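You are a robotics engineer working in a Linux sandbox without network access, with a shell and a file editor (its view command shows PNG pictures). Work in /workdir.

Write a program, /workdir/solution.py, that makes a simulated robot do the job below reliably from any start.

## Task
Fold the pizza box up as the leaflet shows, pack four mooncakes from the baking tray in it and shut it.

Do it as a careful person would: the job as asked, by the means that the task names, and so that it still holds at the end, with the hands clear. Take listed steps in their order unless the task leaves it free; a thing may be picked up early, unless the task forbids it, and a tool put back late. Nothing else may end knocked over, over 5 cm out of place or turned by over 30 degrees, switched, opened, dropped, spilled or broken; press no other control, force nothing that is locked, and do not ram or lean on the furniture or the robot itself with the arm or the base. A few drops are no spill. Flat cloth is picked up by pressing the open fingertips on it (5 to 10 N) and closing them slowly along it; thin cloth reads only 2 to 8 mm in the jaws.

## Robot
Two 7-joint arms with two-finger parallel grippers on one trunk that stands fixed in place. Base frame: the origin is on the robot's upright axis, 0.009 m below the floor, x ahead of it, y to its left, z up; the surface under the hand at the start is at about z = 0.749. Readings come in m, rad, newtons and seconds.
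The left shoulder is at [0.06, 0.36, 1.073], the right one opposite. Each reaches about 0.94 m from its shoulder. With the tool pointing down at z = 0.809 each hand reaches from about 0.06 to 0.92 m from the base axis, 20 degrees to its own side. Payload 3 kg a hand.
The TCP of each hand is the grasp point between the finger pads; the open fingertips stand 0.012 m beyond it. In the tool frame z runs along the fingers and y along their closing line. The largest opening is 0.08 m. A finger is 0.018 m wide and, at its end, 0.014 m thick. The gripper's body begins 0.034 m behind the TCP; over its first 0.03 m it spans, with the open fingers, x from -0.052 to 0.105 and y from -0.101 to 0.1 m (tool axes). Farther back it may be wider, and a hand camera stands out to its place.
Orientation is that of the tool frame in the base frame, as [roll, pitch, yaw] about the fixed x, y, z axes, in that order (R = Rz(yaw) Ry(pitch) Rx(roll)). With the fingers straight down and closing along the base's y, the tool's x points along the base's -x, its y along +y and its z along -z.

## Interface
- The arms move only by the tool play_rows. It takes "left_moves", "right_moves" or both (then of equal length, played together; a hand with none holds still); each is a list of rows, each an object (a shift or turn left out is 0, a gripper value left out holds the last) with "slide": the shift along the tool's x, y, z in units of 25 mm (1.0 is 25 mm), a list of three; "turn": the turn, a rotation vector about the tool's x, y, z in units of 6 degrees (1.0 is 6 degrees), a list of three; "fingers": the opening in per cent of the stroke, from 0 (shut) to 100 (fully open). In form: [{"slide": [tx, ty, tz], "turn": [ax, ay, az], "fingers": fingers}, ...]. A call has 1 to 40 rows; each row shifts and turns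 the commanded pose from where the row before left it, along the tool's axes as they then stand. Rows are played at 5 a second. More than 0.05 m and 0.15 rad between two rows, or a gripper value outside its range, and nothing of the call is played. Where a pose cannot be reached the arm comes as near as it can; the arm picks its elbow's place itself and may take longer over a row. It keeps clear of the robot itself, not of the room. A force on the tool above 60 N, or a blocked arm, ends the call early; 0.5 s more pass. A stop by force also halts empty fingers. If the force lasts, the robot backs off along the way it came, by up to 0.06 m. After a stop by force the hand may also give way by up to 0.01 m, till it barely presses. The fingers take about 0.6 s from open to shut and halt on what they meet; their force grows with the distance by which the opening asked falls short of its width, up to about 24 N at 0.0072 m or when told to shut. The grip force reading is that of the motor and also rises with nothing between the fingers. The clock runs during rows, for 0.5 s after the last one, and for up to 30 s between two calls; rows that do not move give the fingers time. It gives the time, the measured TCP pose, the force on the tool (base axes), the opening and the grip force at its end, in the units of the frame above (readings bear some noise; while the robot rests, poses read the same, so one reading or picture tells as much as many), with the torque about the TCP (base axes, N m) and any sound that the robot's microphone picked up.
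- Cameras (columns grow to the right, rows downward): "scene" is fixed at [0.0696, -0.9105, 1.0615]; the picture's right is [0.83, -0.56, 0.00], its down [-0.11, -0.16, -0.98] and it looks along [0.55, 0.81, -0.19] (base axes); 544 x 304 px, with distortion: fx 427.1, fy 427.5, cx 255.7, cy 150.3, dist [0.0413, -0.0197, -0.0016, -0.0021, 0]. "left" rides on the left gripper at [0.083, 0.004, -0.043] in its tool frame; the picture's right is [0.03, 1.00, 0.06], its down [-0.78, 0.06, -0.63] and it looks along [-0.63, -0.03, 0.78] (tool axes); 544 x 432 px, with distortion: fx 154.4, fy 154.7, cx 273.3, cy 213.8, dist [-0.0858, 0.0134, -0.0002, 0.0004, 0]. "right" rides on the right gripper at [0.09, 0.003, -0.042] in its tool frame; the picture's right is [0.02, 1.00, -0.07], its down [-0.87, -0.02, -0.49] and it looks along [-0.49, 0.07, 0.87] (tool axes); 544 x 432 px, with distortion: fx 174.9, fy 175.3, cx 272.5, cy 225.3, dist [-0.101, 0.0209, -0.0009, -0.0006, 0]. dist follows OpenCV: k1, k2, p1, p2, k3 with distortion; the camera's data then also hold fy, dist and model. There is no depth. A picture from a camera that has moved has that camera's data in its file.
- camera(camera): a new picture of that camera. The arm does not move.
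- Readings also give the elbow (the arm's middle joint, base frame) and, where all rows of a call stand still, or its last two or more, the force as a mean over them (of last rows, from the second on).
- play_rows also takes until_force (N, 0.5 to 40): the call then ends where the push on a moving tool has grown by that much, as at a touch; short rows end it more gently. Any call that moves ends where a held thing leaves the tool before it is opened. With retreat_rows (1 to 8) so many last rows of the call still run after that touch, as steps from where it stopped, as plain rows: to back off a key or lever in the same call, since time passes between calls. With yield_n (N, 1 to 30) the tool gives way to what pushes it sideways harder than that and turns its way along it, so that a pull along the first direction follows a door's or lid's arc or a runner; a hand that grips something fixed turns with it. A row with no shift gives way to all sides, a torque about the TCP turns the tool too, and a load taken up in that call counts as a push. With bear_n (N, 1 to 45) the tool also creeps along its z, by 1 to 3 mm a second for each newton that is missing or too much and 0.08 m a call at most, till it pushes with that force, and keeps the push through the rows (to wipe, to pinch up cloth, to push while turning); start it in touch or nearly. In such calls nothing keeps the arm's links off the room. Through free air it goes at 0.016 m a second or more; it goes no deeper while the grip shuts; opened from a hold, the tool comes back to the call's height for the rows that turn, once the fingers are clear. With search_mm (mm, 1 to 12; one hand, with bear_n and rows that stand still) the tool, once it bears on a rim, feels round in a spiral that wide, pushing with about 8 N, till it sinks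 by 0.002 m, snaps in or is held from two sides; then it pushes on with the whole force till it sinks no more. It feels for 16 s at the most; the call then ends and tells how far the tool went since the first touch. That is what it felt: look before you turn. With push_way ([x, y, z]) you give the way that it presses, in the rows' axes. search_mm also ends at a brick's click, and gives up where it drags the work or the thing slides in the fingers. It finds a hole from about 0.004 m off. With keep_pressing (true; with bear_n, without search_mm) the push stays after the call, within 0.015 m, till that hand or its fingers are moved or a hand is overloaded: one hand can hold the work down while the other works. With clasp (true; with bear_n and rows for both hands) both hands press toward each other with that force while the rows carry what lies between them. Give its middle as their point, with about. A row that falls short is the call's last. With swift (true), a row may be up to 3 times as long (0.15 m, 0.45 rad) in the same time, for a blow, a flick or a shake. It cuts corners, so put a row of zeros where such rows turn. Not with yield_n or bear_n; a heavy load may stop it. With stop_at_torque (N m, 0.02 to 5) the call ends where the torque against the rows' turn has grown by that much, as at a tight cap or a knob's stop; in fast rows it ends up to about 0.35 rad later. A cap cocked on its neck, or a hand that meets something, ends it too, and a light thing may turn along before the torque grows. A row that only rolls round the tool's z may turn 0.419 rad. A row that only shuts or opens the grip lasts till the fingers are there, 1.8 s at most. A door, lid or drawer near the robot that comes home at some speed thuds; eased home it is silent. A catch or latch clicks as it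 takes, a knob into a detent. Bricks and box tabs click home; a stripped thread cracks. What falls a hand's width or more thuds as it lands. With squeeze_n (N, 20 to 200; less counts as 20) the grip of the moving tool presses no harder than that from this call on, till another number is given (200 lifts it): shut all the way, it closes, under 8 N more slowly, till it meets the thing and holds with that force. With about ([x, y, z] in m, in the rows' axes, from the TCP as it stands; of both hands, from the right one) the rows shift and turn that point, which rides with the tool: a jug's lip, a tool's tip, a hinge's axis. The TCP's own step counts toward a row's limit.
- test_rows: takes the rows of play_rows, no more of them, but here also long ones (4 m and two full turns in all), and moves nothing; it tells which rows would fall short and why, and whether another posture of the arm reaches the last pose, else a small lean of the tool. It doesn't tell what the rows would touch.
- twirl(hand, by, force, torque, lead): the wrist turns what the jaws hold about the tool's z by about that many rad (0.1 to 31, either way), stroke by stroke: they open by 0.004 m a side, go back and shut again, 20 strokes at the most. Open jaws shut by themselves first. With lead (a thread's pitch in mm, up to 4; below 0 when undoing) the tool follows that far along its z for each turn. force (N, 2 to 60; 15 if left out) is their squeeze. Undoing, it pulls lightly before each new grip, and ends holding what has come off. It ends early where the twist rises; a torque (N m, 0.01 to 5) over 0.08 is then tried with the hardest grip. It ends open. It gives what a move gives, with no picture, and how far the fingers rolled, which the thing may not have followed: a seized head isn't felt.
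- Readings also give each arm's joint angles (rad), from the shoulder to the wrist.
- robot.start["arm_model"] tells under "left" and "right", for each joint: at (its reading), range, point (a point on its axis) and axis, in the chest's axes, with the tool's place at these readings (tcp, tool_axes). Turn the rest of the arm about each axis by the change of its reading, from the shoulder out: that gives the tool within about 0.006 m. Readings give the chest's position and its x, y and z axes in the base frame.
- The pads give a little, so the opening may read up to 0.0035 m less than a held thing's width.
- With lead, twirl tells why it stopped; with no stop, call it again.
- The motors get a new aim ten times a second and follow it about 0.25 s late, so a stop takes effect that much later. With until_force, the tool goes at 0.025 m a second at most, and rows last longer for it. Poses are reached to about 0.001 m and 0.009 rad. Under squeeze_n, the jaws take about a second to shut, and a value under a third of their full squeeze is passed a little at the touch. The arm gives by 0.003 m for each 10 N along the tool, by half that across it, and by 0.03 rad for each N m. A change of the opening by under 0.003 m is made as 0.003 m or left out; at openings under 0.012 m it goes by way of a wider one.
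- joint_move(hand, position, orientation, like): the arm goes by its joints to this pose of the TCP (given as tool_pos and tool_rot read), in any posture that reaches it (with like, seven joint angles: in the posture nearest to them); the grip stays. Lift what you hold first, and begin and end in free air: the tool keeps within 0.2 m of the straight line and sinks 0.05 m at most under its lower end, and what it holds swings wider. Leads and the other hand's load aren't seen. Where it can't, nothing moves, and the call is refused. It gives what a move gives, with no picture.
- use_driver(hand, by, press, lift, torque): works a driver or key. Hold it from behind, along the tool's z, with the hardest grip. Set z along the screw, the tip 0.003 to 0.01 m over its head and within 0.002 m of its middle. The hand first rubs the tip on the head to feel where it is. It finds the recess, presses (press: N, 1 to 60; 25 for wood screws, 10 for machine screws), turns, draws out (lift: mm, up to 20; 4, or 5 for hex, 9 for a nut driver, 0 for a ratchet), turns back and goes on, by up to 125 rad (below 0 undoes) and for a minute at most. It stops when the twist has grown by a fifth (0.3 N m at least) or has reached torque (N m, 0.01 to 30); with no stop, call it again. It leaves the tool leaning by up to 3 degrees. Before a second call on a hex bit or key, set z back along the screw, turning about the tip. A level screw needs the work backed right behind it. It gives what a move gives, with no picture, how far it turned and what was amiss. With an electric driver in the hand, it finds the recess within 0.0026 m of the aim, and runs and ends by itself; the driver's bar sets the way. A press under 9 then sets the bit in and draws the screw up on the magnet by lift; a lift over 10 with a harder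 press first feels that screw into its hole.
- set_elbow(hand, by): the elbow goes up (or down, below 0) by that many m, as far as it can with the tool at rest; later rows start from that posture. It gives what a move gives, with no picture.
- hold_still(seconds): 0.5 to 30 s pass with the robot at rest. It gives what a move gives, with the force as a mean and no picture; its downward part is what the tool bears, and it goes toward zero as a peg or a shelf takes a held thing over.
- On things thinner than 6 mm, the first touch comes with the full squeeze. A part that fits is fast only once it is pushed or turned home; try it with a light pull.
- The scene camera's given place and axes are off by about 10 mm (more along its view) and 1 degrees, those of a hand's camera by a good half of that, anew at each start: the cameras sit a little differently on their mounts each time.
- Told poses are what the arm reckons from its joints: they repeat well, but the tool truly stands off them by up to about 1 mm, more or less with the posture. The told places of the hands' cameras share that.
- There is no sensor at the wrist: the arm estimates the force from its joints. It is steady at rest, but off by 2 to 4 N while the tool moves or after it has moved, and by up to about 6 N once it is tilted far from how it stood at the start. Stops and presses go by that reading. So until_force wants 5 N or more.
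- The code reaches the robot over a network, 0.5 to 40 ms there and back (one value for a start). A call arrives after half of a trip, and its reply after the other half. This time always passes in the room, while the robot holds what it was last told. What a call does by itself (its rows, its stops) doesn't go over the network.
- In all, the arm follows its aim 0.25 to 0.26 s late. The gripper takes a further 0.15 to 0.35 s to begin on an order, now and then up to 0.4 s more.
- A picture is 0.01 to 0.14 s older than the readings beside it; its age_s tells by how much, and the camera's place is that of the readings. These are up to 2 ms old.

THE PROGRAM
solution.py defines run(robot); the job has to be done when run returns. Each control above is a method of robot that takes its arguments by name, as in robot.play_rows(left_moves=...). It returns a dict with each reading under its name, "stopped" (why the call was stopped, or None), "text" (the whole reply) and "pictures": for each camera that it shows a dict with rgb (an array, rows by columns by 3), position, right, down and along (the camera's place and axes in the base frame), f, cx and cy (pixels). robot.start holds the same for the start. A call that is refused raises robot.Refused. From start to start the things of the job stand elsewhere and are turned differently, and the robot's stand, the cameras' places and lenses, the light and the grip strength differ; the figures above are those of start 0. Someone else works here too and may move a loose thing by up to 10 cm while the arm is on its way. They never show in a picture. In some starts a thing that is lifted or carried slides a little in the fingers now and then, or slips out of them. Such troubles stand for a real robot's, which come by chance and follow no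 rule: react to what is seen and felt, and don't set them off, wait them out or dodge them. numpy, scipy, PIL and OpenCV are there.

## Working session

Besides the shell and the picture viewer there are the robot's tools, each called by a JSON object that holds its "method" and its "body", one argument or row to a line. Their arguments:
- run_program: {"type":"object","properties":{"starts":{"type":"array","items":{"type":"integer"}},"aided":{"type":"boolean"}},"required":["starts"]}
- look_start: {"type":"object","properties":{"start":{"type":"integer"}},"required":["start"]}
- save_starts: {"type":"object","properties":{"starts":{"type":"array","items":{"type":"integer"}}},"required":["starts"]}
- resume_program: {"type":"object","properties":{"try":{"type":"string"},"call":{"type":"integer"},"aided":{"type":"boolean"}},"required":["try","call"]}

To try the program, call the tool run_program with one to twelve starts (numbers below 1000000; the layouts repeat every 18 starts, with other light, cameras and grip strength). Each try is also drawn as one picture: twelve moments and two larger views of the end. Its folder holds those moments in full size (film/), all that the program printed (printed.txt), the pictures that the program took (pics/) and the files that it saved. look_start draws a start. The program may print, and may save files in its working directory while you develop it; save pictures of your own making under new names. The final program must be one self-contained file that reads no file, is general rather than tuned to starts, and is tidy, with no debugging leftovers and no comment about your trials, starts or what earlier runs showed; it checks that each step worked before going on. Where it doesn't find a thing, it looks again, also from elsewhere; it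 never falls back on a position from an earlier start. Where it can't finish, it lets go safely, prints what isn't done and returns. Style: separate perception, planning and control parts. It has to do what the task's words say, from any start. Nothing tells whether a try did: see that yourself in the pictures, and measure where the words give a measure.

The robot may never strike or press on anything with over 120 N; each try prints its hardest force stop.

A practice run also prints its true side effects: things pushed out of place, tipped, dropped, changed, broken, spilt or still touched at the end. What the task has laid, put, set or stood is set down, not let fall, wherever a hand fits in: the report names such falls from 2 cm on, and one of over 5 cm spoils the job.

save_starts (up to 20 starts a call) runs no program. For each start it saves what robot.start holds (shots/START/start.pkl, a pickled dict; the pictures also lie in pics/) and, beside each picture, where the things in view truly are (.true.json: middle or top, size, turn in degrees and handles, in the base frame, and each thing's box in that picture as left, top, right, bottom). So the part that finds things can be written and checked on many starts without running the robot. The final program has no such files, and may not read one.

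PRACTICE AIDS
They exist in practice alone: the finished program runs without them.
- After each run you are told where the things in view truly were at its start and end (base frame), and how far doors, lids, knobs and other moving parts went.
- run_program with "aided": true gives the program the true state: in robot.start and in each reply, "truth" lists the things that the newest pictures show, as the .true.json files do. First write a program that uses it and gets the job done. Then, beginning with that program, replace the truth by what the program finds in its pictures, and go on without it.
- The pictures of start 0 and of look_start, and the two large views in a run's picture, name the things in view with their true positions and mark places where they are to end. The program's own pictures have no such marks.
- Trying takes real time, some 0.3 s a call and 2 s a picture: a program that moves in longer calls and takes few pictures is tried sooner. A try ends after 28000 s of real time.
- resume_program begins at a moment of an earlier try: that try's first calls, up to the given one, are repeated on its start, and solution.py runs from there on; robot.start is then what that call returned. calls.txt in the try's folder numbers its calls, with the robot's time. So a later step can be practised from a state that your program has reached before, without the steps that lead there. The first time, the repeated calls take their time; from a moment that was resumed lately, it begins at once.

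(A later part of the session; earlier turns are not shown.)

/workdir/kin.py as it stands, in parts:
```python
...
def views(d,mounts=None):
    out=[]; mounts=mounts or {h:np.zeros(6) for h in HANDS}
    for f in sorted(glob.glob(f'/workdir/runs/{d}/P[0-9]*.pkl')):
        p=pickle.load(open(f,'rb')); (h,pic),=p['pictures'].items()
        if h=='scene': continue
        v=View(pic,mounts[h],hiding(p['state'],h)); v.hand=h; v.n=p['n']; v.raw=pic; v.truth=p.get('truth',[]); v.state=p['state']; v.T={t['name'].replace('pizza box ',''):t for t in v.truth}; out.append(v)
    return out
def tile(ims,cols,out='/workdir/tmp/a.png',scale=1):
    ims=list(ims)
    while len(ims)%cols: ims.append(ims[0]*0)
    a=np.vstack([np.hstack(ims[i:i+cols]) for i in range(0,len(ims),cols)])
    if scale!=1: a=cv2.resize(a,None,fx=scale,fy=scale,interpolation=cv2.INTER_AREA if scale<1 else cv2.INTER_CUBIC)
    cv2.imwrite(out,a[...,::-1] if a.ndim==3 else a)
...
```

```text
truly, at the start (base frame, m): pizza box middle [0.556, -0.194, 0.734], turned 116.0 degrees; mooncake middle [0.559, 0.111, 0.748], turned -72.0 degrees; pizza box inside top [0.555, -0.195, 0.736], turned 116.0 degrees; mooncake middle [0.64, 0.153, 0.748], turned -3.0 degrees; mooncake middle [0.58, 0.169, 0.748], turned -127.0 degrees; mooncake middle [0.645, 0.086, 0.748], turned -27.0 degrees; box leaflet middle [0.837, -0.277, 0.866], turned -100.0 degrees; baking tray middle [0.611, 0.132, 0.739], turned -15.0 degrees; pizza box front wall middle [0.656, -0.146, 0.734], turned to -0.0 degrees (shut 90.0, open 0.0); pizza box left front ear middle [0.703, -0.241, 0.734], turned to -0.0 degrees (shut 90.0, open 0.0); pizza box left side middle [0.602, -0.289, 0.734], turned to -0.0 degrees (shut 90.0, open 0.0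); pizza box wall top middle [0.681, -0.134, 0.734], turned to 0.0 degrees (shut 90.0, open 0.0); pizza box inner wall middle [0.705, -0.123, 0.734], turned to 0.0 degrees (shut 90.0, open 0.0); pizza box right front ear middle [0.612, -0.05, 0.734], turned to 0.0 degrees (shut 90.0, open 0.0); pizza box right side middle [0.511, -0.099, 0.734], turned to 0.0 degrees (shut 90.0, open 0.0); pizza box back wall middle [0.456, -0.242, 0.734], turned to 0.0 degrees (shut 90.0, open 0.0)
truly, at the end (base frame, m): pizza box middle [0.505, -0.251, 0.734], turned -179.0 degrees; pizza box wall top middle [0.504, -0.167, 0.782], turned to 89.5 degrees (shut 90.0, open 0.0); pizza box lid middle [0.505, -0.258, 0.78], turned to 94.0 degrees (shut 90.0, open 0.0); pizza box right lid wing middle [0.429, -0.256, 0.762], turned to 94.0 degrees (shut 90.0, open 0.0); pizza box right side middle [0.424, -0.252, 0.759], turned to 91.4 degrees (shut 90.0, open 0.0); pizza box lid flap middle [0.504, -0.176, 0.758], turned to 85.6 degrees (shut 90.0, open 0.0); pizza box inner wall middle [0.504, -0.171, 0.759], turned to 89.6 degrees (shut 90.0, open 0.0); pizza box front wall middle [0.503, -0.164, 0.759], turned to 89.4 degrees (shut 90.0, open 0.0); pizza box back wall middle [0.506, -0.338, 0.759], turned to 87.5 degrees (shut 90.0, open 0.0); pizza box left side middle [0.586, -0.25, 0.759], turned to 89.4 degrees (shut 90.0, open 0.0); box leaflet middle [0.837, -0.277, 0.866], turned -100.0 degrees; baking tray middle [0.611, 0.132, 0.739], turned -15.0 degrees
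truly, parts that move: pizza box front wall turns from 90 (shut) to 0 (open) degrees: -0 at the start, -0 to 90.6 on the way, 89.4 at the end; pizza box left front ear turns from 90 (shut) to 0 (open) degrees: -0 at the start, -0 to 134.1 on the way, 89.6 at the end; pizza box left side turns from 90 (shut) to 0 (open) degrees: -0 at the start, -0 to 97.2 on the way, 89.4 at the end; pizza box wall top turns from 90 (shut) to 0 (open) degrees: 0 at the start, 0 to 96.3 on the way, 89.5 at the end; pizza box inner wall turns from 90 (shut) to 0 (open) degrees: 0 at the start, 0 to 108.2 on the way, 89.6 at the end; pizza box right front ear turns from 90 (shut) to 0 (open) degrees: 0 at the start, -4.7 to 140.5 on the way, 89.6 at the end; pizza box right side turns from 90 (shut) to 0 (open) degrees: 0 at the start, 0 to 138.3 on the way, 91.4 at the end; pizza box back wall turns from 90 (shut) to 0 (open) degrees: 0 at the start, -0.3 to 90.5 on the way, 87.5 at the end
done 387 LOOK 0.98 #0,0,1 y0 BW=87(88)±1 LID=93(94)±6

start 59: the program ran to its end; ended at 710 s after 396 calls; force stops 0; side effects: none; picture: runs/095_start59/film.png
truly, at the start (base frame, m): pizza box middle [0.557, 0.0, 0.749], turned -179.0 degrees; mooncake middle [0.578, 0.317, 0.763], turned -34.0 degrees; pizza box inside top [0.557, -0.001, 0.75], turned -179.0 degrees; mooncake middle [0.552, 0.43, 0.763], turned 82.0 degrees; mooncake middle [0.515, 0.331, 0.763], turned -74.0 degrees; mooncake middle [0.651, 0.358, 0.763], turned 170.0 degrees; pizza box left side middle [0.662, 0.003, 0.749], turned to 0.0 degrees (shut 90.0, open 0.0); pizza box left back ear middle [0.664, -0.108, 0.749], turned to 0.0 degrees (shut 90.0, open 0.0); pizza box left front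 ear middle [0.66, 0.115, 0.749], turned to -0.0 degrees (shut 90.0, open 0.0); pizza box back wall middle [0.559, -0.11, 0.749], turned to -0.0 degrees (shut 90.0, open 0.0); pizza box front wall middle [0.554, 0.111, 0.749], turned to -0.0 degrees (shut 90.0, open 0.0); pizza box wall top middle [0.554, 0.139, 0.749], turned to -0.0 degrees (shut 90.0, open 0.0); pizza box inner wall middle [0.553, 0.165, 0.749], turned to 0.0 degrees (shut 90.0, open 0.0); pizza box right side middle [0.451, -0.002, 0.749], turned to 0.0 degrees (shut 90.0, open 0.0); pizza box left lid wing middle [0.657, -0.217, 0.749], turned to 0.0 degrees (shut 90.0, open 0.0); baking tray middle [0.579, 0.363, 0.753], turned -120.0 degrees
truly, at the end (base frame, m): pizza box middle [0.577, -0.129, 0.749], turned -169.0 degrees; pizza box wall top middle [0.561, -0.047, 0.797], turned to 90.0 degrees (shut 90.0, open 0.0); pizza box lid middle [0.578, -0.136, 0.795], turned to 93.4 degrees (shut 90.0, open 0.0); pizza box right lid wing middle [0.503, -0.147, 0.776], turned to 95.7 degrees (shut 90.0, open 0.0); pizza box lid flap middle [0.563, -0.055, 0.773], turned to 86.4 degrees (shut 90.0, open 0.0); pizza box right side middle [0.497, -0.144, 0.773], turned to 90.2 degrees (shut 90.0, open 0.0); pizza box front wall middle [0.561, -0.044, 0.773], turned to 89.4 degrees (shut 90.0, open 0.0); pizza box back wall middle [0.593, -0.215, 0.773], turned to 88.0 degrees (shut 90.0, open 0.0); pizza box left side middle [0.657, -0.114, 0.773], turned to 89.4 degrees (shut 90.0, open 0.0)
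truly, parts that move: pizza box left side turns from 90 (shut) to 0 (open) degrees: 0 at the start, 0 to 97.4 on the way, 89.4 at the end; pizza box left back ear turns from 90 (shut) to 0 (open) degrees: 0 at the start, 0 to 157.7 on the way, 89.4 at the end; pizza box left front ear turns from 90 (shut) to 0 (open) degrees: -0 at the start, -0 to 140.3 on the way, 89.6 at the end; pizza box back wall turns from 90 (shut) to 0 (open) degrees: -0 at the start, -0.3 to 90.5 on the way, 88 at the end; pizza box front wall turns from 90 (shut) to 0 (open) degrees: -0 at the start, -0 to 90.6 on the way, 89.4 at the end; pizza box wall top turns from 90 (shut) to 0 (open) degrees: -0 at the start, -0 to 96.6 on the way, 90 at the end; pizza box inner wall turns from 90 (shut) to 0 (open) degrees: 0 at the start, 0 to 100.7 on the way, 89.1 at the end; pizza box right side turns from 90 (shut) to 0 (open) degrees: 0 at the start, 0 to 138.8 on the way, 90.2 at the end
done 396 LOOK 1.00 #-0,-0,1 y0 BW=87(88)±1 LID=93(93)±6

start 60: the program ran to its end; ended at 709 s after 395 calls; force stops 0; side effects: none; picture: runs/095_start60/film.png
truly, at the start (base frame, m): pizza box middle [0.532, -0.189, 0.743], turned 133.0 degrees; mooncake middle [0.554, 0.086, 0.757], turned 39.0 degrees; pizza box inside top [0.531, -0.19, 0.744], turned 133.0 degrees; mooncake middle [0.627, 0.059, 0.757], turned -17.0 degrees; mooncake middle [0.556, 0.165, 0.757], turned 32.0 degrees; mooncake middle [0.645, 0.127, 0.757], turned -28.0 degrees; baking tray middle [0.603, 0.11, 0.747], turned 2.0 degrees; pizza box left side middle [0.604, -0.267, 0.743], turned to -0.0 degrees (shut 90.0, open 0.0); pizza box front wall middle [0.614, -0.114, 0.743], turned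 to -0.0 degrees (shut 90.0, open 0.0); pizza box wall top middle [0.634, -0.095, 0.743], turned to -0.0 degrees (shut 90.0, open 0.0); pizza box left front ear middle [0.687, -0.19, 0.743], turned to -0.0 degrees (shut 90.0, open 0.0); pizza box right side middle [0.461, -0.111, 0.743], turned to 0.0 degrees (shut 90.0, open 0.0); pizza box back wall middle [0.451, -0.264, 0.743], turned to -0.0 degrees (shut 90.0, open 0.0); pizza box inner wall middle [0.654, -0.077, 0.743], turned to 0.0 degrees (shut 90.0, open 0.0); pizza box right front ear middle [0.543, -0.035, 0.743], turned to -0.0 degrees (shut 90.0, open 0.0); box leaflet middle [0.835, -0.12, 0.874], turned -89.0 degrees
truly, at the end (base frame, m): pizza box middle [0.492, -0.232, 0.743], turned -172.0 degrees; pizza box wall top middle [0.48, -0.149, 0.791], turned to 89.9 degrees (shut 90.0, open 0.0); pizza box lid middle [0.493, -0.239, 0.787], turned to 94.8 degrees (shut 90.0, open 0.0); pizza box right lid wing middle [0.418, -0.247, 0.769], turned to 94.4 degrees (shut 90.0, open 0.0); pizza box right side middle [0.412, -0.243, 0.767], turned to 91.2 degrees (shut 90.0, open 0.0); pizza box inner wall middle [0.481, -0.153, 0.767], turned to 89.3 degrees (shut 90.0, open 0.0); pizza box front wall middle [0.48, -0.146, 0.767], turned to 89.4 degrees (shut 90.0, open 0.0); pizza box lid flap middle [0.482, -0.157, 0.765], turned to 84.8 degrees (shut 90.0, open 0.0); pizza box back wall middle [0.505, -0.318, 0.767], turned to 87.5 degrees (shut 90.0, open 0.0); pizza box left side middle [0.573, -0.22, 0.767], turned to 89.6 degrees (shut 90.0, open 0.0); baking tray middle [0.603, 0.11, 0.747], turned 2.0 degrees; box leaflet middle [0.835, -0.12, 0.874], turned -89.0 degrees
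truly, parts that move: pizza box left side turns from 90 (shut) to 0 (open) degrees: -0 at the start, -0 to 97.2 on the way, 89.6 at the end; pizza box front wall turns from 90 (shut) to 0 (open) degrees: -0 at the start, -0 to 90.6 on the way, 89.4 at the end; pizza box wall top turns from 90 (shut) to 0 (open) degrees: -0 at the start, -0 to 97.3 on the way, 89.9 at the end; pizza box left front ear turns from 90 (shut) to 0 (open) degrees: -0 at the start, -0 to 138.9 on the way, 89.6 at the end; pizza box right side turns from 90 (shut) to 0 (open) degrees: 0 at the start, 0 to 138.1 on the way, 91.2 at the end; pizza box back wall turns from 90 (shut) to 0 (open) degrees: -0 at the start, -0.2 to 90.5 on the way, 87.5 at the end; pizza box inner wall turns from 90 (shut) to 0 (open) degrees: 0 at the start, 0 to 108.1 on the way, 89.3 at the end; pizza box right front ear turns from 90 (shut) to 0 (open) degrees: -0 at the start, -4.9 to 139.4 on the way, 89.6 at the end
done 395 LOOK 0.98 #-0,-0,1 y-0 BW=86(88)±1 LID=92(95)±1

start 61: the program ran to its end; ended at 716 s after 397 calls; force stops 0; side effects: none; picture: runs/095_start61/film.png
truly, at the start (base frame, m): pizza box middle [0.535, -0.112, 0.741], turned 175.0 degrees; mooncake middle [0.505, 0.259, 0.755], turned 148.0 degrees; pizza box inside top [0.535, -0.114, 0.743], turned 175.0 degrees; mooncake middle [0.634, 0.268, 0.755], turned -99.0 degrees; mooncake middle [0.578, 0.213, 0.755], turned -109.0 degrees; mooncake middle [0.564, 0.339, 0.755], turned -140.0 degrees; pizza box left back ear middle [0.631, -0.23, 0.741], turned to 0.0 degrees (shut 90.0, open 0.0); pizza box left side middle [0.64, -0.121, 0.741], turned to 0.0 degrees (shut 90.0, open 0.0); baking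 tray middle [0.584, 0.269, 0.746], turned 56.0 degrees; pizza box left lid wing middle [0.613, -0.339, 0.741], turned to 0.0 degrees (shut 90.0, open 0.0); pizza box back wall middle [0.526, -0.223, 0.741], turned to -0.0 degrees (shut 90.0, open 0.0); box leaflet middle [0.867, -0.041, 0.873], turned -82.0 degrees; pizza box lid middle [0.518, -0.328, 0.741], turned to 0.0 degrees (shut 90.0, open 0.0); pizza box left front ear middle [0.649, -0.009, 0.741], turned to -0.0 degrees (shut 90.0, open 0.0); pizza box front wall middle [0.544, -0.002, 0.741], turned to -0.0 degrees (shut 90.0, open 0.0); pizza box right back ear middle [0.421, -0.214, 0.741], turned to 0.0 degrees (shut 90.0, open 0.0)
truly, at the end (base frame, m): pizza box middle [0.58, -0.159, 0.741], turned -174.0 degrees; pizza box wall top middle [0.572, -0.075, 0.789], turned to 89.5 degrees (shut 90.0, open 0.0); pizza box lid middle [0.581, -0.165, 0.787], turned to 94.0 degrees (shut 90.0, open 0.0); pizza box right lid wing middle [0.506, -0.17, 0.768], turned to 95.3 degrees (shut 90.0, open 0.0); pizza box right side middle [0.499, -0.167, 0.766], turned to 90.3 degrees (shut 90.0, open 0.0); pizza box inner wall middle [0.572, -0.079, 0.766], turned to 89.7 degrees (shut 90.0, open 0.0); pizza box lid flap middle [0.573, -0.084, 0.765], turned to 85.7 degrees (shut 90.0, open 0.0); pizza box front wall middle [0.572, -0.072, 0.766], turned to 89.4 degrees (shut 90.0, open 0.0); pizza box back wall middle [0.589, -0.246, 0.766], turned to 87.8 degrees (shut 90.0, open 0.0); pizza box left side middle [0.662, -0.15, 0.766], turned to 89.5 degrees (shut 90.0, open 0.0); box leaflet middle [0.867, -0.041, 0.873], turned -82.0 degrees; baking tray middle [0.584, 0.269, 0.746], turned 56.0 degrees
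truly, parts that move: pizza box left back ear turns from 90 (shut) to 0 (open) degrees: 0 at the start, 0 to 156.1 on the way, 89.4 at the end; pizza box left side turns from 90 (shut) to 0 (open) degrees: 0 at the start, 0 to 97.2 on the way, 89.5 at the end; pizza box left lid wing turns from 90 (shut) to 0 (open) degrees: 0 at the start, 0 to 158.6 on the way, 94.1 at the end; pizza box back wall turns from 90 (shut) to 0 (open) degrees: -0 at the start, -0.3 to 90.5 on the way, 87.8 at the end; pizza box lid turns from 90 (shut) to 0 (open) degrees: 0 at the start, -2.1 to 94 on the way, 94 at the end; pizza box left front ear turns from 90 (shut) to 0 (open) degrees: -0 at the start, -0 to 138.1 on the way, 89.6 at the end; pizza box front wall turns from 90 (shut) to 0 (open) degrees: -0 at the start, -0 to 91 on the way, 89.4 at the end; pizza box right back ear turns from 90 (shut) to 0 (open) degrees: 0 at the start, -6.7 to 155.9 on the way, 89.5 at the end
done 397 LOOK 0.98 #0,-1,1 y0 BW=86(88)±1 LID=92(94)±1

start 63: the program ran to its end; ended at 738 s after 407 calls; force stops 0; side effects: none; picture: runs/095_start63/film.png
truly, at the start (base frame, m): pizza box middle [0.528, -0.246, 0.737], turned -156.0 degrees; mooncake middle [0.431, 0.164, 0.75], turned 68.0 degrees; pizza box inside top [0.529, -0.247, 0.739], turned -156.0 degrees; mooncake middle [0.48, 0.209, 0.75], turned 2.0 degrees; mooncake middle [0.558, 0.144, 0.75], turned 84.0 degrees; mooncake middle [0.482, 0.13, 0.75], turned -38.0 degrees; pizza box right side middle [0.431, -0.288, 0.737], turned to 0.0 degrees (shut 90.0, open 0.0); pizza box right front ear middle [0.386, -0.185, 0.737], turned to -0.0 degrees (shut 90.0, open 0.0); pizza box front wall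 middle [0.484, -0.144, 0.737], turned to -0.0 degrees (shut 90.0, open 0.0); pizza box right back ear middle [0.475, -0.389, 0.737], turned to 0.0 degrees (shut 90.0, open 0.0); pizza box wall top middle [0.473, -0.119, 0.737], turned to -0.0 degrees (shut 90.0, open 0.0); pizza box back wall middle [0.572, -0.347, 0.737], turned to -0.0 degrees (shut 90.0, open 0.0); pizza box inner wall middle [0.462, -0.094, 0.737], turned to 0.0 degrees (shut 90.0, open 0.0); pizza box left side middle [0.625, -0.204, 0.737], turned to 0.0 degrees (shut 90.0, open 0.0); pizza box left front ear middle [0.58, -0.101, 0.737], turned to -0.0 degrees (shut 90.0, open 0.0); pizza box left back ear middle [0.669, -0.305, 0.737], turned to 0.0 degrees (shut 90.0, open 0.0)
truly, at the end (base frame, m): pizza box middle [0.513, -0.216, 0.737], turned -166.0 degrees; pizza box wall top middle [0.492, -0.135, 0.786], turned to 86.1 degrees (shut 90.0, open 0.0); pizza box lid middle [0.514, -0.222, 0.783], turned to 94.2 degrees (shut 90.0, open 0.0); pizza box right lid wing middle [0.441, -0.238, 0.764], turned to 95.5 degrees (shut 90.0, open 0.0); pizza box right side middle [0.434, -0.235, 0.761], turned to 91.5 degrees (shut 90.0, open 0.0); pizza box inner wall middle [0.493, -0.138, 0.762], turned to 93.1 degrees (shut 90.0, open 0.0); pizza box lid flap middle [0.494, -0.143, 0.761], turned to 85.5 degrees (shut 90.0, open 0.0); pizza box front wall middle [0.491, -0.131, 0.761], turned to 89.4 degrees (shut 90.0, open 0.0); pizza box back wall middle [0.534, -0.301, 0.761], turned to 87.5 degrees (shut 90.0, open 0.0); pizza box left side middle [0.592, -0.196, 0.761], turned to 89.5 degrees (shut 90.0, open 0.0); box leaflet middle [0.82, -0.121, 0.868], turned -82.0 degrees;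 baking tray middle [0.493, 0.169, 0.742], turned -137.0 degrees
truly, parts that move: pizza box right side turns from 90 (shut) to 0 (open) degrees: 0 at the start, 0 to 139.4 on the way, 91.5 at the end; pizza box right front ear turns from 90 (shut) to 0 (open) degrees: -0 at the start, -6.7 to 138.9 on the way, 89.6 at the end; pizza box front wall turns from 90 (shut) to 0 (open) degrees: -0 at the start, -0 to 90.6 on the way, 89.4 at the end; pizza box right back ear turns from 90 (shut) to 0 (open) degrees: 0 at the start, -7 to 158.8 on the way, 89.5 at the end; pizza box wall top turns from 90 (shut) to 0 (open) degrees: -0 at the start, -0 to 91.3 on the way, 86.1 at the end; pizza box back wall turns from 90 (shut) to 0 (open) degrees: -0 at the start, -0.5 to 90.5 on the way, 87.5 at the end; pizza box inner wall turns from 90 (shut) to 0 (open) degrees: 0 at the start, 0 to 108 on the way, 93.1 at the end; pizza box left side turns from 90 (shut) to 0 (open) degrees: 0 at the start, 0 to 98.4 on the way, 89.5 at the end
done 407 LOOK 0.98 #2,1,1 y-1 BW=87(88)±1 LID=92(94)±1

start 64: the program ran to its end; ended at 693 s after 383 calls; force stops 0; side effects: none; picture: runs/095_start64/film.png
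truly, at the start (base frame, m): pizza box middle [0.597, -0.179, 0.741], turned 175.0 degrees; mooncake middle [0.666, 0.221, 0.755], turned 49.0 degrees; pizza box inside top [0.597, -0.181, 0.742], turned 175.0 degrees; mooncake middle [0.743, 0.187, 0.755], turned 116.0 degrees; mooncake middle [0.758, 0.088, 0.755], turned 94.0 degrees; mooncake middle [0.641, 0.136, 0.755], turned -82.0 degrees; pizza box right back ear middle [0.483, -0.28, 0.741], turned to 0.0 degrees (shut 90.0, open 0.0); pizza box right side middle [0.492, -0.17, 0.741], turned to 0.0 degrees (shut 90.0, open 0.0); pizza box back wall middle [0.588, -0.289, 0.741], turned to -0.0 degrees (shut 90.0, open 0.0); baking tray middle [0.711, 0.154, 0.746], turned 74.0 degrees; pizza box right lid wing middle [0.484, -0.39, 0.741], turned to 0.0 degrees (shut 90.0, open 0.0); pizza box lid middle [0.58, -0.395, 0.741], turned to 0.0 degrees (shut 90.0, open 0.0); pizza box left back ear middle [0.693, -0.297, 0.741], turned to 0.0 degrees (shut 90.0, open 0.0); pizza box right front ear middle [0.501, -0.058, 0.741], turned to -0.0 degrees (shut 90.0, open 0.0); pizza box left side middle [0.703, -0.188, 0.741], turned to 0.0 degrees (shut 90.0, open 0.0); pizza box front wall middle [0.606, -0.069, 0.741], turned to -0.0 degrees (shut 90.0, open 0.0)
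truly, at the end (base frame, m): pizza box middle [0.496, -0.226, 0.741], turned -176.0 degrees; pizza box wall top middle [0.49, -0.143, 0.789], turned to 88.5 degrees (shut 90.0, open 0.0); pizza box lid middle [0.497, -0.232, 0.787], turned to 92.8 degrees (shut 90.0, open 0.0); pizza box right lid wing middle [0.421, -0.235, 0.769], turned to 95.8 degrees (shut 90.0, open 0.0); pizza box lid flap middle [0.49, -0.151, 0.766], turned to 87.0 degrees (shut 90.0, open 0.0); pizza box right side middle [0.415, -0.232, 0.765], turned to 90.2 degrees (shut 90.0, open 0.0); pizza box inner wall middle [0.49, -0.147, 0.765], turned to 90.7 degrees (shut 90.0, open 0.0); pizza box front wall middle [0.489, -0.139, 0.765], turned to 89.4 degrees (shut 90.0, open 0.0); pizza box back wall middle [0.503, -0.313, 0.765], turned to 88.2 degrees (shut 90.0, open 0.0); pizza box right back ear middle [0.448, -0.313, 0.765], turned to 89.5 degrees (shut 90.0, open 0.0); pizza box left side middle [0.578, -0.22, 0.765], turned to 89.3 degrees (shut 90.0, open 0.0)
truly, parts that move: pizza box right back ear turns from 90 (shut) to 0 (open) degrees: 0 at the start, -6.8 to 159.4 on the way, 89.5 at the end; pizza box right side turns from 90 (shut) to 0 (open) degrees: 0 at the start, 0 to 139.3 on the way, 90.2 at the end; pizza box back wall turns from 90 (shut) to 0 (open) degrees: -0 at the start, -0.2 to 90.5 on the way, 88.2 at the end; pizza box right lid wing turns from 90 (shut) to 0 (open) degrees: 0 at the start, 0 to 161.4 on the way, 95.8 at the end; pizza box lid turns from 90 (shut) to 0 (open) degrees: 0 at the start, -5.7 to 92.8 on the way, 92.8 at the end; pizza box left back ear turns from 90 (shut) to 0 (open) degrees: 0 at the start, 0 to 156.7 on the way,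 89.4 at the end; pizza box right front ear turns from 90 (shut) to 0 (open) degrees: -0 at the start, -6.7 to 140.2 on the way, 89.6 at the end; pizza box left side turns from 90 (shut) to 0 (open) degrees: 0 at the start, -0.1 to 98.1 on the way, 89.3 at the end
done 383 LOOK 1.00 #-0,-1,1 y-0 BW=87(88)±1 LID=93(93)±6
```

```bash
cd /workdir; grep -n -B4 -A2 "force on the tool passed\|stops so far" runs/095_start52/log.txt | head -9 | cut -c1-230; grep "^==" runs/095_start52/log.txt | cut -c1-60 | tr '\n' ';'; echo; ./lg 095_start55 5 7 150 | sed 's/[LR]BE-\?[0-9]* \?//g'
```

```text
21-46 r 157,120,111 e 1.1,-0.8,0.7 F 0,-0,-0 w0 #-0,-0,2 y0 t0 
22-49 LOOK 0.99 #-1,-0,2 y0
23-50 l -160,-90,7 e -0.1,-0.1,-0.2 F 2,1,1 w0 #-1,-0,2 y0 t0 
24-50 r 156,120,7 e 0.3,-0.1,0.1 F -0,-0,0 w0 #-1,-0,2 y0 t0 
25:51 l -159,-90,0 e 0.0,0.0,0.0 F 2,1,2 w0 #-1,-0,2 y0 t0  stops so far: 1, the hardest at 60 N stopped in row 5 (left hand): the force on the tool passed its limit at 60 N (the readings are from after the stop); the commanded po
26:52 l -159,-90,0 e -0.3,-0.2,2.4 F -0,-2,11 w0 #-1,-0,2 y0 t0  stops so far: 1, the hardest at 60 N
27:53 l -160,-89,7 e -0.0,0.2,-0.3 F 1,0,1 w0 #-1,-0,2 y0 t0  stops so far: 1, the hardest at 60 N
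28:54 r 157,121,0 e 0.0,0.0,0.0 F -2,-0,2 w0 #-1,-0,2 y0 t0  stops so far: 1, the hardest at 60 N stopped in row 5 (right hand): the force on the tool changed by as much as was asked; the commanded pose now lies on the row's line,
29:55 r 157,121,0 e 0.0,0.0,2.5 F 1,-2,9 w0 #-1,-0,2 y0 t0  stops so far: 1, the hardest at 60 N
== 0 find the things 0 ;== 1 lay the blank ready 43 [486.4 -79.5 -98.3];== 2 crease the sides 63 [ 553.8 -182.7 -108.3];== 3 raise the sides 85 [ 554.2 -182.2 -108.5];== 4 fold the front ears in 101 [ 554.2 -181.8 -108.4];== 5 raise the front wall 113 [ 554.  -183.5 -108.1];== 6 lock the inner wall 126 [ 554.  -183.5 -108.1];== 7 fold the back ears in 157 [ 553.4 -185.8 -108.2];== 8 crease the back wall and the far wing 175 [ 577.8 -185.;== 9 crease the near wing 189 [ 577.8 -185.6  -96.7];== 10 crease the flap 202 [ 599.1 -187.1  -86.2];== 11 square the wings 219 [ 599.  -187.1  -86.1];== 12 raise the back wall 238 [ 598.3 -185.4  -86.2];== 13 pack the cakes 252 [ 563.9 -173.   -86.4];== 14 shut the lid 391 [ 563.3 -172.7  -86.3];== 15 check 407 [ 563.4 -172.9  -86.3];
== 5 raise the front wall 112 [ 496.4 -105.9 -101.5]
113 l -190,60,130 e 0.0,0.2,0.3 F -0,1,-1 w0 #2,-1,1 LS89 RS78 LFE77 
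114 r 51,87,62 e 0.4,0.5,-0.0 F -2,-2,-1 w3 #2,2,29 t14 LS54 LFE77 RFE77
115 l -189,20,115 e -0.1,-0.1,0.1 F -1,0,1 w40 #2,1,28 t14 LS54 LFE77 RFE77
117 l -188,42,33 e 0.6,0.3,0.0 F -1,-0,1 w40 #2,1,28 t14 LS54 LFE77 RFE77
118 l -157,33,69 e 0.1,0.2,0.1 F -2,2,-2 w40 #1,1,30 t13 LS54 LFE77 RFE77 FW12 WT6 IW5
119 l -155,33,70 e 1.3,0.3,0.6 F 2,1,1 w3 #-0,2,27 t15 LS53 LFE77 RFE77 FW13 WT16 IW23 BW3
120 l -143,41,63 e -1.5,0.7,-0.1 F -3,1,0 w3 #0,-0,5 t3 LS67 RS78 LFE77 RFE77 FW33 WT10 IW15 BW3
120 r 51,87,17 e -0.0,0.4,3.4 F -3,-2,10 w3 #0,-0,5 t3 LS67 RS78 LFE77 RFE77 FW33 WT10 IW15 BW3
121 l -87,41,86 e -1.2,1.1,1.3 F -4,3,1 w3 #0,-1,5 t3 LS67 RS74 LFE88 RFE89 FW87 IW3 BW3
122 r 51,81,17 e 0.2,0.3,3.3 F -1,-1,8 w3 #0,-1,4 t2 LS89 RS74 LFE89 RFE89 FW87 IW3 BW2
123 l -139,40,65 e 0.3,0.3,-0.6 F 2,2,-2 w3 #0,-1,4 t2 LS89 RS74 LFE86 RFE77 FW42 WT5 IW10 BW2
124 l -139,40,67 e 0.1,-0.1,1.0 F -1,1,-1 w44 #0,-1,3 t1 LS89 RS74 LFE86 RFE77 FW42 WT4 IW9
125 l -170,40,118 e -0.5,0.4,0.5 F 0,0,0 w44 #0,-1,3 t1 LS89 RS74 LFE86 RFE77 FW42 WT4 IW9
== 6 lock the inner wall 125 [ 496.4 -105.9 -101.5]
126 l -214,10,80 e 0.3,0.1,0.8 F -0,1,1 w44 #0,-1,3 t1 LS89 RS74 LFE86 RFE77 FW42 WT4 IW9
128 l -215,10,140 e -0.7,0.1,0.5 F -1,-0,-0 w44 #0,-1,2 t1 LS89 RS74 LFE86 FW42 WT4 IW9
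130 l -214,10,80 e 0.2,0.2,0.8 F -0,-0,1 w44 #0,-1,2 t1 LS89 RS74 LFE86 RFE77 FW42 WT4 IW9
130 LOOK 0.82 #-5,-2,2 FW=41(42)±1 WT=9(4)±3 IW=5(9)±2 RS=71(74)±1
131 l -205,10,39 e -0.6,-0.2,0.2 F -1,1,1 w44 #-6,-1,2 t1 LS89 RS74 LFE86 RFE77 FW42 WT4 IW9
132 l -117,10,72 e -0.6,0.4,-0.2 F -2,1,-1 w44 #-6,-1,2 t1 LS89 RS72 LFE89 RFE89 FW87 WT6 IW10
133 l -75,11,63 e -0.0,0.8,2.3 F -4,1,4 w43 #-5,-2,1 LS89 RS81 LFE90 RFE104 FW91 WT54 IW23
134 l -68,11,49 e 7.3,1.1,26.8 F -0,-16,53 w44.2/1.0 #-5,-2,1 LS90 RS87 LFE90 RFE105 FW90 WT72 IW22
135 l -73,12,49 e 0.0,0.0,0.0 F -0,1,3 w38 #-4,-2,1 LS89 RS87 LFE90 RFE94 FW90 WT72 IW25 stops so far: 1, the hardest at 66 N stopped in row 1 (left h
FAILED a move ended early (stopped in row 1 (left hand): the force on the tool passed its limit at 66 N (the readings are from after the stop); the co
```

```bash
cd /workdir && cat src/perception.py
```

```text
# ---------------------------------------------------------------------------
# Perception
# ---------------------------------------------------------------------------

PICTURE = (680, 520)


def nudge(pose, change):
    """`pose` shifted and turned in its own axes by six small numbers."""
    step = shift(*change[:3])
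    step[:3, :3] = Rotation.from_rotvec(np.radians(change[3:])).as_matrix()
    return pose @ step


def sample(image, pixels):
    pixels = np.asarray(pixels, np.float32)
    return cv2.remap(image, pixels[..., 0], pixels[..., 1], cv2.INTER_LINEAR, borderMode=cv2.BORDER_REPLICATE)


def white_of(colours):
    """Colour of the commonest bright and nearly grey surface."""
    tint = np.log(colours[:, 0] / colours[:, 2])
    counts, bins = np.histogram(tint, np.arange(-0.4, 0.42, 0.02), weights=colours.min(axis=1) ** 3)
    peak = bins[ndimage.gaussian_filter1d(counts, 1.0).argmax()] + 0.01
    return np.median(colours[np.abs(tint - peak) < 0.04], axis=0)


def camera_pose(picture):
    pose = shift(*np.multiply(picture["position"], 1000.0))
    pose[:3, :3] = np.transpose([picture["right"], picture["down"], picture["along"]])
    return pose


class View:
    """A picture of a hand's camera, freed of distortion and colour cast.

    `mount` corrects the camera's told pose; `hiding` lists the robot's convex parts.
    """

    def __init__(self, picture, mount, hiding):
        self.mount = mount
        self.told = camera_pose(picture)
        self.focal = picture["f"]
        self.centre = np.array(PICTURE) / 2.0
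        lens = np.array([[self.focal, 0, picture["cx"] - 0.5],
                         [0, picture.get("fy", self.focal), picture["cy"] - 0.5], [0, 0, 1]])
        ideal = np.array([[self.focal, 0, self.centre[0]], [0, self.focal, self.centre[1]], [0, 0, 1]])
        column, row = cv2.initUndistortRectifyMap(lens, np.array(picture.get("dist", np.zeros(5)), float), None,
                                                  ideal, PICTURE, cv2.CV_32FC1)
        height, width, _ = picture["rgb"].shape
        rgb = cv2.remap(picture["rgb"].astype(np.float32), column, row, cv2.INTER_CUBIC).clip(1.0)
        inside = ndimage.binary_erosion((column > 1) & (column < width - 2) & (row > 1) & (row < height - 2))
        self.clear = (inside & (self.cover(hiding) == 0)).astype(np.float32)
        self.rgb = rgb / white_of(cv2.blur(rgb, (5, 5))[self.clear > 0][::7])
        smooth = cv2.GaussianBlur(self.rgb, (0, 0), 1.0) + 0.03
        self.grey = self.rgb.mean(axis=2)
        self.warmth = np.log(smooth[..., 0] / smooth[..., 2])

    @property
    def pose(self):
        return nudge(self.told, self.mount)

    def project(self, points):
        local = apply(inverse(self.pose), points)
        depth = np.maximum(local[..., 2:], 0.02 * np.linalg.norm(local, axis=-1, keepdims=True))
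        return local[..., :2] / depth * self.focal + self.centre

    def cover(self, shapes, zoom=1):
        """Mask of the pixels that convex shapes cover."""
        mask = np.zeros((PICTURE[1] * zoom, PICTURE[0] * zoom), np.uint8)
        pose = self.pose
        for shape in shapes:
            if ((shape - pose[:3, 3]) @ pose[:3, 2]).max() > 0:
                corners = np.round(self.project(shape) * zoom * 8).astype(np.int32)
                cv2.fillConvexPoly(mask, cv2.convexHull(corners), 1, shift=3)
        return mask

    def read(self, image, points):
        """Values of `image` at a grid of base-frame points; NaN where they are not in view."""
        pixels = self.project(points)
        return np.where(sample(self.clear, pixels) > 0.99, sample(image, pixels), np.nan)


CELL = 4.0
PLAN = np.dstack(np.meshgrid(np.arange(150.0, 1100.0, CELL), np.arange(-1000.0, 700.0, CELL), 0.0, indexing="ij"))


def from_above(views, z, measure):
    """Mean over the views of a measure of their pixels, on the level plan at height z."""
    layers = np.array([view.read(measure(view), PLAN + (0.0, 0.0, z)) for view in views])
    return (np.nansum(layers, axis=0) / (np.isfinite(layers).sum(axis=0) + 0.1)).astype(np.float32)


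def warmer_than(level):
    return lambda view: np.clip((view.warmth - level) / 0.1, -1.0, 1.0)


def darker_than_around(view):
    return np.clip((0.8 - view.grey / ndimage.maximum_filter(cv2.blur(view.grey, (3, 3)), 15).clip(0.1, 1.1)) / 0.15, -1.0, 1.0)


def stencil(shapes, width=0.0):
    """Mask of polygons about the middle of a square of plan cells, grown by `width`."""
    half = int(max(np.abs(shape).max() for shape in shapes) * 1.42 / CELL) + 12
    mask = np.zeros((2 * half + 1, 2 * half + 1), np.uint8)
    for shape in shapes:
        cv2.fillPoly(mask, [np.round((np.array(shape)[:, ::-1] / CELL + half) * 16).astype(np.int32)], 1, shift=4)
    return (ndimage.distance_transform_edt(mask == 0) * CELL <= width).astype(np.float32)


def contrast(inside, whole):
    """Pattern that scores 1 where `inside` is 1 and the rest of `whole` is -1."""
    return (inside / inside.sum() - (whole - inside) / (whole - inside).sum()) / 2


def best_match(pairs, yaws, z):
    """Frame in which the patterns of (plan, pattern) pairs match best, and their mean score."""
    best = (None, -np.inf)
    for yaw in yaws:
        score = 0.0
        for plan, pattern in pairs:
            spin = cv2.getRotationMatrix2D((len(pattern) // 2,) * 2, float(yaw), 1.0)
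            score += cv2.filter2D(plan, -1, cv2.warpAffine(pattern, spin, pattern.shape),
                                  borderType=cv2.BORDER_CONSTANT) / len(pairs)
        if score.max() > best[1]:
            x, y, _ = PLAN[np.unravel_index(score.argmax(), score.shape)]
            best = flat_pose(x, y, z, yaw), score.max()
    return best


def search_blank(views, table):
    shapes = [outline for *_, outline in PANELS.values()]
    brown = from_above(views, table + CARD, warmer_than(Box.warmth))
    return best_match([(brown, contrast(stencil(shapes), stencil(shapes, 32.0)))], range(-180, 180, 3), table)


def search_leaflet(views, table):
    """Frame at the middle of the leaflet's foot, with x to its back, by the rows of its drawings."""
    pairs = []
    for up, warmth, drawings in LEAFLET_ROWS:
        back = up * sin(LEAFLET_LEAN)
        whole = stencil([[(back, -LEAFLET_HALF), (back, LEAFLET_HALF)]], CELL)
        across = (np.arange(len(whole)) - len(whole) // 2) * CELL
        drawn = np.any([np.abs(across - middle) < half for middle, half in drawings], axis=0)
        pairs.append((from_above(views, table + up * cos(LEAFLET_LEAN), warmer_than(warmth)),
                      contrast(whole * drawn, whole)))
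    return best_match(pairs, range(-60, 61, 2), table)


def search_table_edge(views, table, inward, within):
    """Frame on an edge of the table, by the step in brightness; its x points about to the bearing `inward`."""
    layers = [view.read(np.log(cv2.blur(view.grey, (2, 2)) + 0.05), PLAN + (0.0, 0.0, table)) for view in views]
    slopes = np.tanh(np.tensordot((cos(inward), sin(inward)), np.gradient(layers, axis=(1, 2)), 1) / 0.06)
    rise = np.nansum(slopes, axis=0) / (np.isfinite(slopes).sum(axis=0) + 0.7) * within
    line = stencil([[(0.0, -400.0), (0.0, 400.0)]])
    return best_match([(rise.astype(np.float32), line / line.sum())], inward + np.arange(-25.0, 25.1, 0.5), table)


def search_cakes(views, table, warmth, count=6):
    """Rough middles of the likeliest cakes, with their scores."""
    golden = from_above(views, table + CAKE_TOP - 5.0, warmer_than(warmth))
    disc = [[(0.0, 0.0)]]
    score = cv2.filter2D(golden, -1, contrast(stencil(disc, 22.0), stencil(disc, 34.0)))
    found = []
    for _ in range(count):
        middle = PLAN[np.unravel_index(score.argmax(), score.shape)]
        found.append((middle[:2], score.max()))
        score[np.linalg.norm(PLAN - middle, axis=2) < 40.0] = -1.0
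    return found


def search_batch(views, table):
    """Rough middles of the four cakes that lie together."""
    middles, scores = map(np.array, zip(*search_cakes(views, table, Cakes.warmth)))
    near = np.linalg.norm(middles[:, None] - middles, axis=2) < 180.0
    return middles[near[(near @ scores ** 2).argmax()]][:4]


def measure_crust(view, table, middles):
    """A warmth that tells the cakes at `middles` from card."""
    tops = np.array([[(*middle, table + CAKE_TOP) for middle in middles]])
    return np.clip(0.78 * np.nanmedian(view.read(cv2.blur(view.warmth, (7, 7)), tops)), 0.45, 0.9)


def search_tray(views, table, cakes):
    """Frame of the baking tray, by its dark rim round the cakes."""
    dark = from_above(views, table + 7.0, darker_than_around)
    dark[np.linalg.norm(PLAN[..., :2] - np.median(cakes, axis=0), axis=2) > 190.0] = 0.0
    core = [strip(14.0 - TRAY_HALF[0], TRAY_HALF[1] - 14.0, TRAY_HALF[0] - 14.0, TRAY_HALF[1] - 14.0)]
    rim, surround = (stencil(core, width) - stencil(core, 4.0) for width in (16.0, 40.0))
    return best_match([(dark, contrast(rim, surround))], range(0, 180, 3), table)


def silhouette(view, box):
    """Marks of the box that lie on its outline in a view: panels, points, pixels and outward normals."""
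    parts, marks, ways = box.marks
    covered = view.cover(box.slabs(), zoom=2).astype(np.float32)
    under, over, ahead = (view.project(box.carry(parts, marks + offset))
                          for offset in (0.0, box.through, ways))
    across = (ahead - under)[:, ::-1] * (1.0, -1.0)
    across /= np.linalg.norm(across, axis=1, keepdims=True) + 1e-9
    found = []
    for normals in (across, -across):
        upper = (((over - under) * normals).sum(axis=1) > 0)[:, None]
        pixels = np.where(upper, over, under)
        probes = pixels[:, None] + np.array([-3.0, -1.5, 1.2, 2.5, 4.0])[:, None] * normals[:, None]
        keep = (np.all((sample(covered, 2 * probes) > 0.5) == (True, True, False, False, False), axis=1)
                & np.all(sample(view.clear, probes) > 0.99, axis=1))
        found.append((parts[keep], (marks + upper * box.through)[keep], pixels[keep], normals[keep]))
    return [np.concatenate(column) for column in zip(*found)]


def trace_edge(view, pixels, normals, reach, warmth):
    """How far along each normal the brown ends; NaN where it does not within `reach` pixels."""
    steps = np.arange(-reach - 4.0, reach + 4.1, 0.5)
    probes = pixels[:, None] + steps[:, None] * normals[:, None]
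    brown = np.clip((sample(view.warmth, probes) - warmth) / 0.3 + 0.5, 0.0, 1.0)
    drop = ndimage.correlate1d(brown, np.r_[np.ones(7), 0.0, -np.ones(7)] / 7.0, mode="nearest")
    drop *= (ndimage.minimum_filter1d(sample(view.clear, probes), 13) > 0.99) & (np.abs(steps) <= reach)
    rough = (drop * (1.0 - 0.3 * np.abs(steps) / reach)).argmax(axis=1)
    slope = np.abs(ndimage.gaussian_filter1d(sample(view.grey, probes), 1.4, order=1, mode="nearest"))
    peak = (slope * (np.abs(steps - steps[rough, None]) <= 2.0)).argmax(axis=1)
    weight = slope ** 3 * (np.abs(steps - steps[peak, None]) <= 1.5) + 1e-12
    return np.where(drop[np.arange(len(rough)), rough] > 0.45, weight @ steps / weight.sum(axis=1), np.nan)


def fit_outline(views, box, spread, mounts=(), reaches=(14.0, 8.0, 4.0, 3.0)):
    """Fits the box's outline to the views.

    `spread` tells what may change (see Box.changed) and by about how much; the camera corrections
    in `mounts` are adjusted too.  Gives the box, the uncertainty left and the share of outline found.
    """
    scale = np.r_[list(spread.values()), np.tile((5.0, 5.0, 5.0, 0.7, 0.7, 0.7), len(mounts))]
    values = np.concatenate([np.zeros(len(spread)), *mounts]) / scale

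    def settle(values):
        for mount, correction in zip(mounts, (values * scale)[len(spread):].reshape(-1, 6)):
            mount[:] = correction
        return box.changed(dict(zip(spread, values * scale)))

    def misses(values):
        trial = settle(values)
        return np.concatenate([[0.0]] + [((view.project(trial.carry(panels, points)) - seen) * normals).sum(axis=1)
                                         for view, panels, points, seen, normals in matches])

    for reach in reaches:
        matches, expected = [], 1
        for view in views:
            panels, points, pixels, normals = silhouette(view, settle(values))
            if len(panels):
                offsets = trace_edge(view, pixels, normals, reach, box.warmth)
                ok = np.isfinite(offsets)
                matches.append((view, panels[ok], points[ok], pixels[ok] + offsets[ok, None] * normals[ok], normals[ok]))
                expected += len(panels)
        for tolerance in (reach / 2.0, reach / 3.0, reach / 4.0):
            miss = misses(values)
            slopes = np.transpose([(misses(values + step) - miss) / 0.01 for step in 0.01 * np.eye(len(values))])
            weighted = slopes.T * 0.25 / (1.0 + (miss / tolerance) ** 2)
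            information = weighted @ slopes + np.eye(len(values))
            values = values - np.linalg.solve(information, weighted @ miss + values)
    doubt = dict(zip(spread, np.sqrt(np.diag(np.linalg.inv(information))) * scale))
    return settle(values), doubt, np.sum(np.abs(misses(values)) < 1.5) / expected


def search_box(views, box, spread):
    """The box, changed within about `spread`, whose shape covers the brown of the views best."""
    browns = [warmer_than(box.warmth)(view) * view.clear for view in views]
    middle, width = np.zeros(len(spread)), np.array(list(spread.values()))
    chance = np.random.default_rng(0)
    for _ in range(9):
        trials = middle + width * chance.normal(size=(160, len(spread)))
        shapes = [box.changed(dict(zip(spread, trial))).slabs() for trial in trials]
        scores = [sum(np.sum(brown * view.cover(slabs)) for view, brown in zip(views, browns)) for slabs in shapes]
        best = trials[np.argsort(scores)[-20:]]
        middle, width = best.mean(axis=0), 0.8 * best.std(axis=0) + 0.2 * width
    return box.changed(dict(zip(spread, middle)))
```

```bash
cd /workdir && sed -n 40,80p kin.py; grep -n "warmth" src/model.py; cat > tmp/q.py <<'EOF'
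from kin import *
ims=[]
V=views('095_start54')
for v in V[:5]: print(v.n,v.hand)
ims=[v.raw['rgb'] for v in V[1:3]]
V=[v for v in views('095_start55') if v.n in (127,129)]
ims+=[v.raw['rgb'] for v in V]
tile(ims,2)
EOF
./q tmp/q.py
```

```text
    box,_,sh=fit_outline(V,Box(search_blank(V,z)[0]),dict(x=20,y=20,yaw=5),list(M.values()))
    T={}
    for v in V: T.update(v.T)
    return V,box,T
import warnings; warnings.simplefilter("ignore")
def layout(s):
    L=pickle.load(open(f'/workdir/tmp/layout{s}.pkl','rb')); return L,Scene([L['edge']],L['leaflet'],L['tray'])
class Loud(Rehearsal):
    def _settle(s,w):
        s.worst={k:min(np.min(v),getattr(s,'worst',{}).get(k,np.inf)) for k,v in s.room.items()}; Rehearsal._settle(s,w)
    def cost(s,*a): s.worst={}; return Rehearsal.cost(s,*a)
    def _stand(s,hand,pose,swivel=None):
        Rehearsal._stand(s,hand,pose,swivel)
        if not hasattr(s,'log'): s.log=[]
        q=s.joints[hand][0]; k=K[hand]; m=np.degrees(np.minimum(q-k.limits[:,0],k.limits[:,1]-q)); c,r=s.balls[hand]; cl=s.scene.clearance(c[0])-r
        s.log.append((round(m.min()),hand[0]+str(m.argmin()+1)+'+-'[int(q[m.argmin()]<k.limits[m.argmin()].mean())],tuple(pose[:3,3].round().astype(int).tolist()),'sw%d'%k.swivel(k.forward(q)[1]),round(cl.min()),int(cl.argmin())))
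def pviews(d,ns=None):
    out=[]
    for f in sorted(glob.glob(f'/workdir/runs/{d}/P[0-9]*.pkl')):
        if ns is not None and int(f[-7:-4]) not in ns: continue
        p=pickle.load(open(f,'rb')); (h,pic),=p['pictures'].items()
        if h=='scene': continue
        v=View(pic,p['mounts'][h],hiding(p['state'],h)); v.hand=h; v.n=p['n']; v.raw=pic; v.truth=p.get('truth',[]); v.state=p['state']; v.T={t['name'].replace('pizza box ',''):t for t in v.truth}; v.box=p['box'] and Box(*p['box']); out.append(v)
    return out
def draw(v,model,im=None):
    im=vis(v) if im is None else im
    for x,y in silhouette(v,model)[2]: cv2.circle(im,(int(round(x)),int(round(y))),0,(0,255,0),1)
    return im
def mark(d,i):
    st=pickle.load(open(f'/workdir/runs/{d}/mark_{i}.pkl','rb')); W=Work(Box(*st['box']),st['work']['last'],st['work']['opening']); return st,Scene(*st['scene']),W
76:    warmth = 0.25
112:# For each row of drawings: how far up the sheet it runs, its warmth, and the drawings' middles and half widths.
123:    warmth = 0.56
1 left
2 right
7 right
10 right
13 right
```

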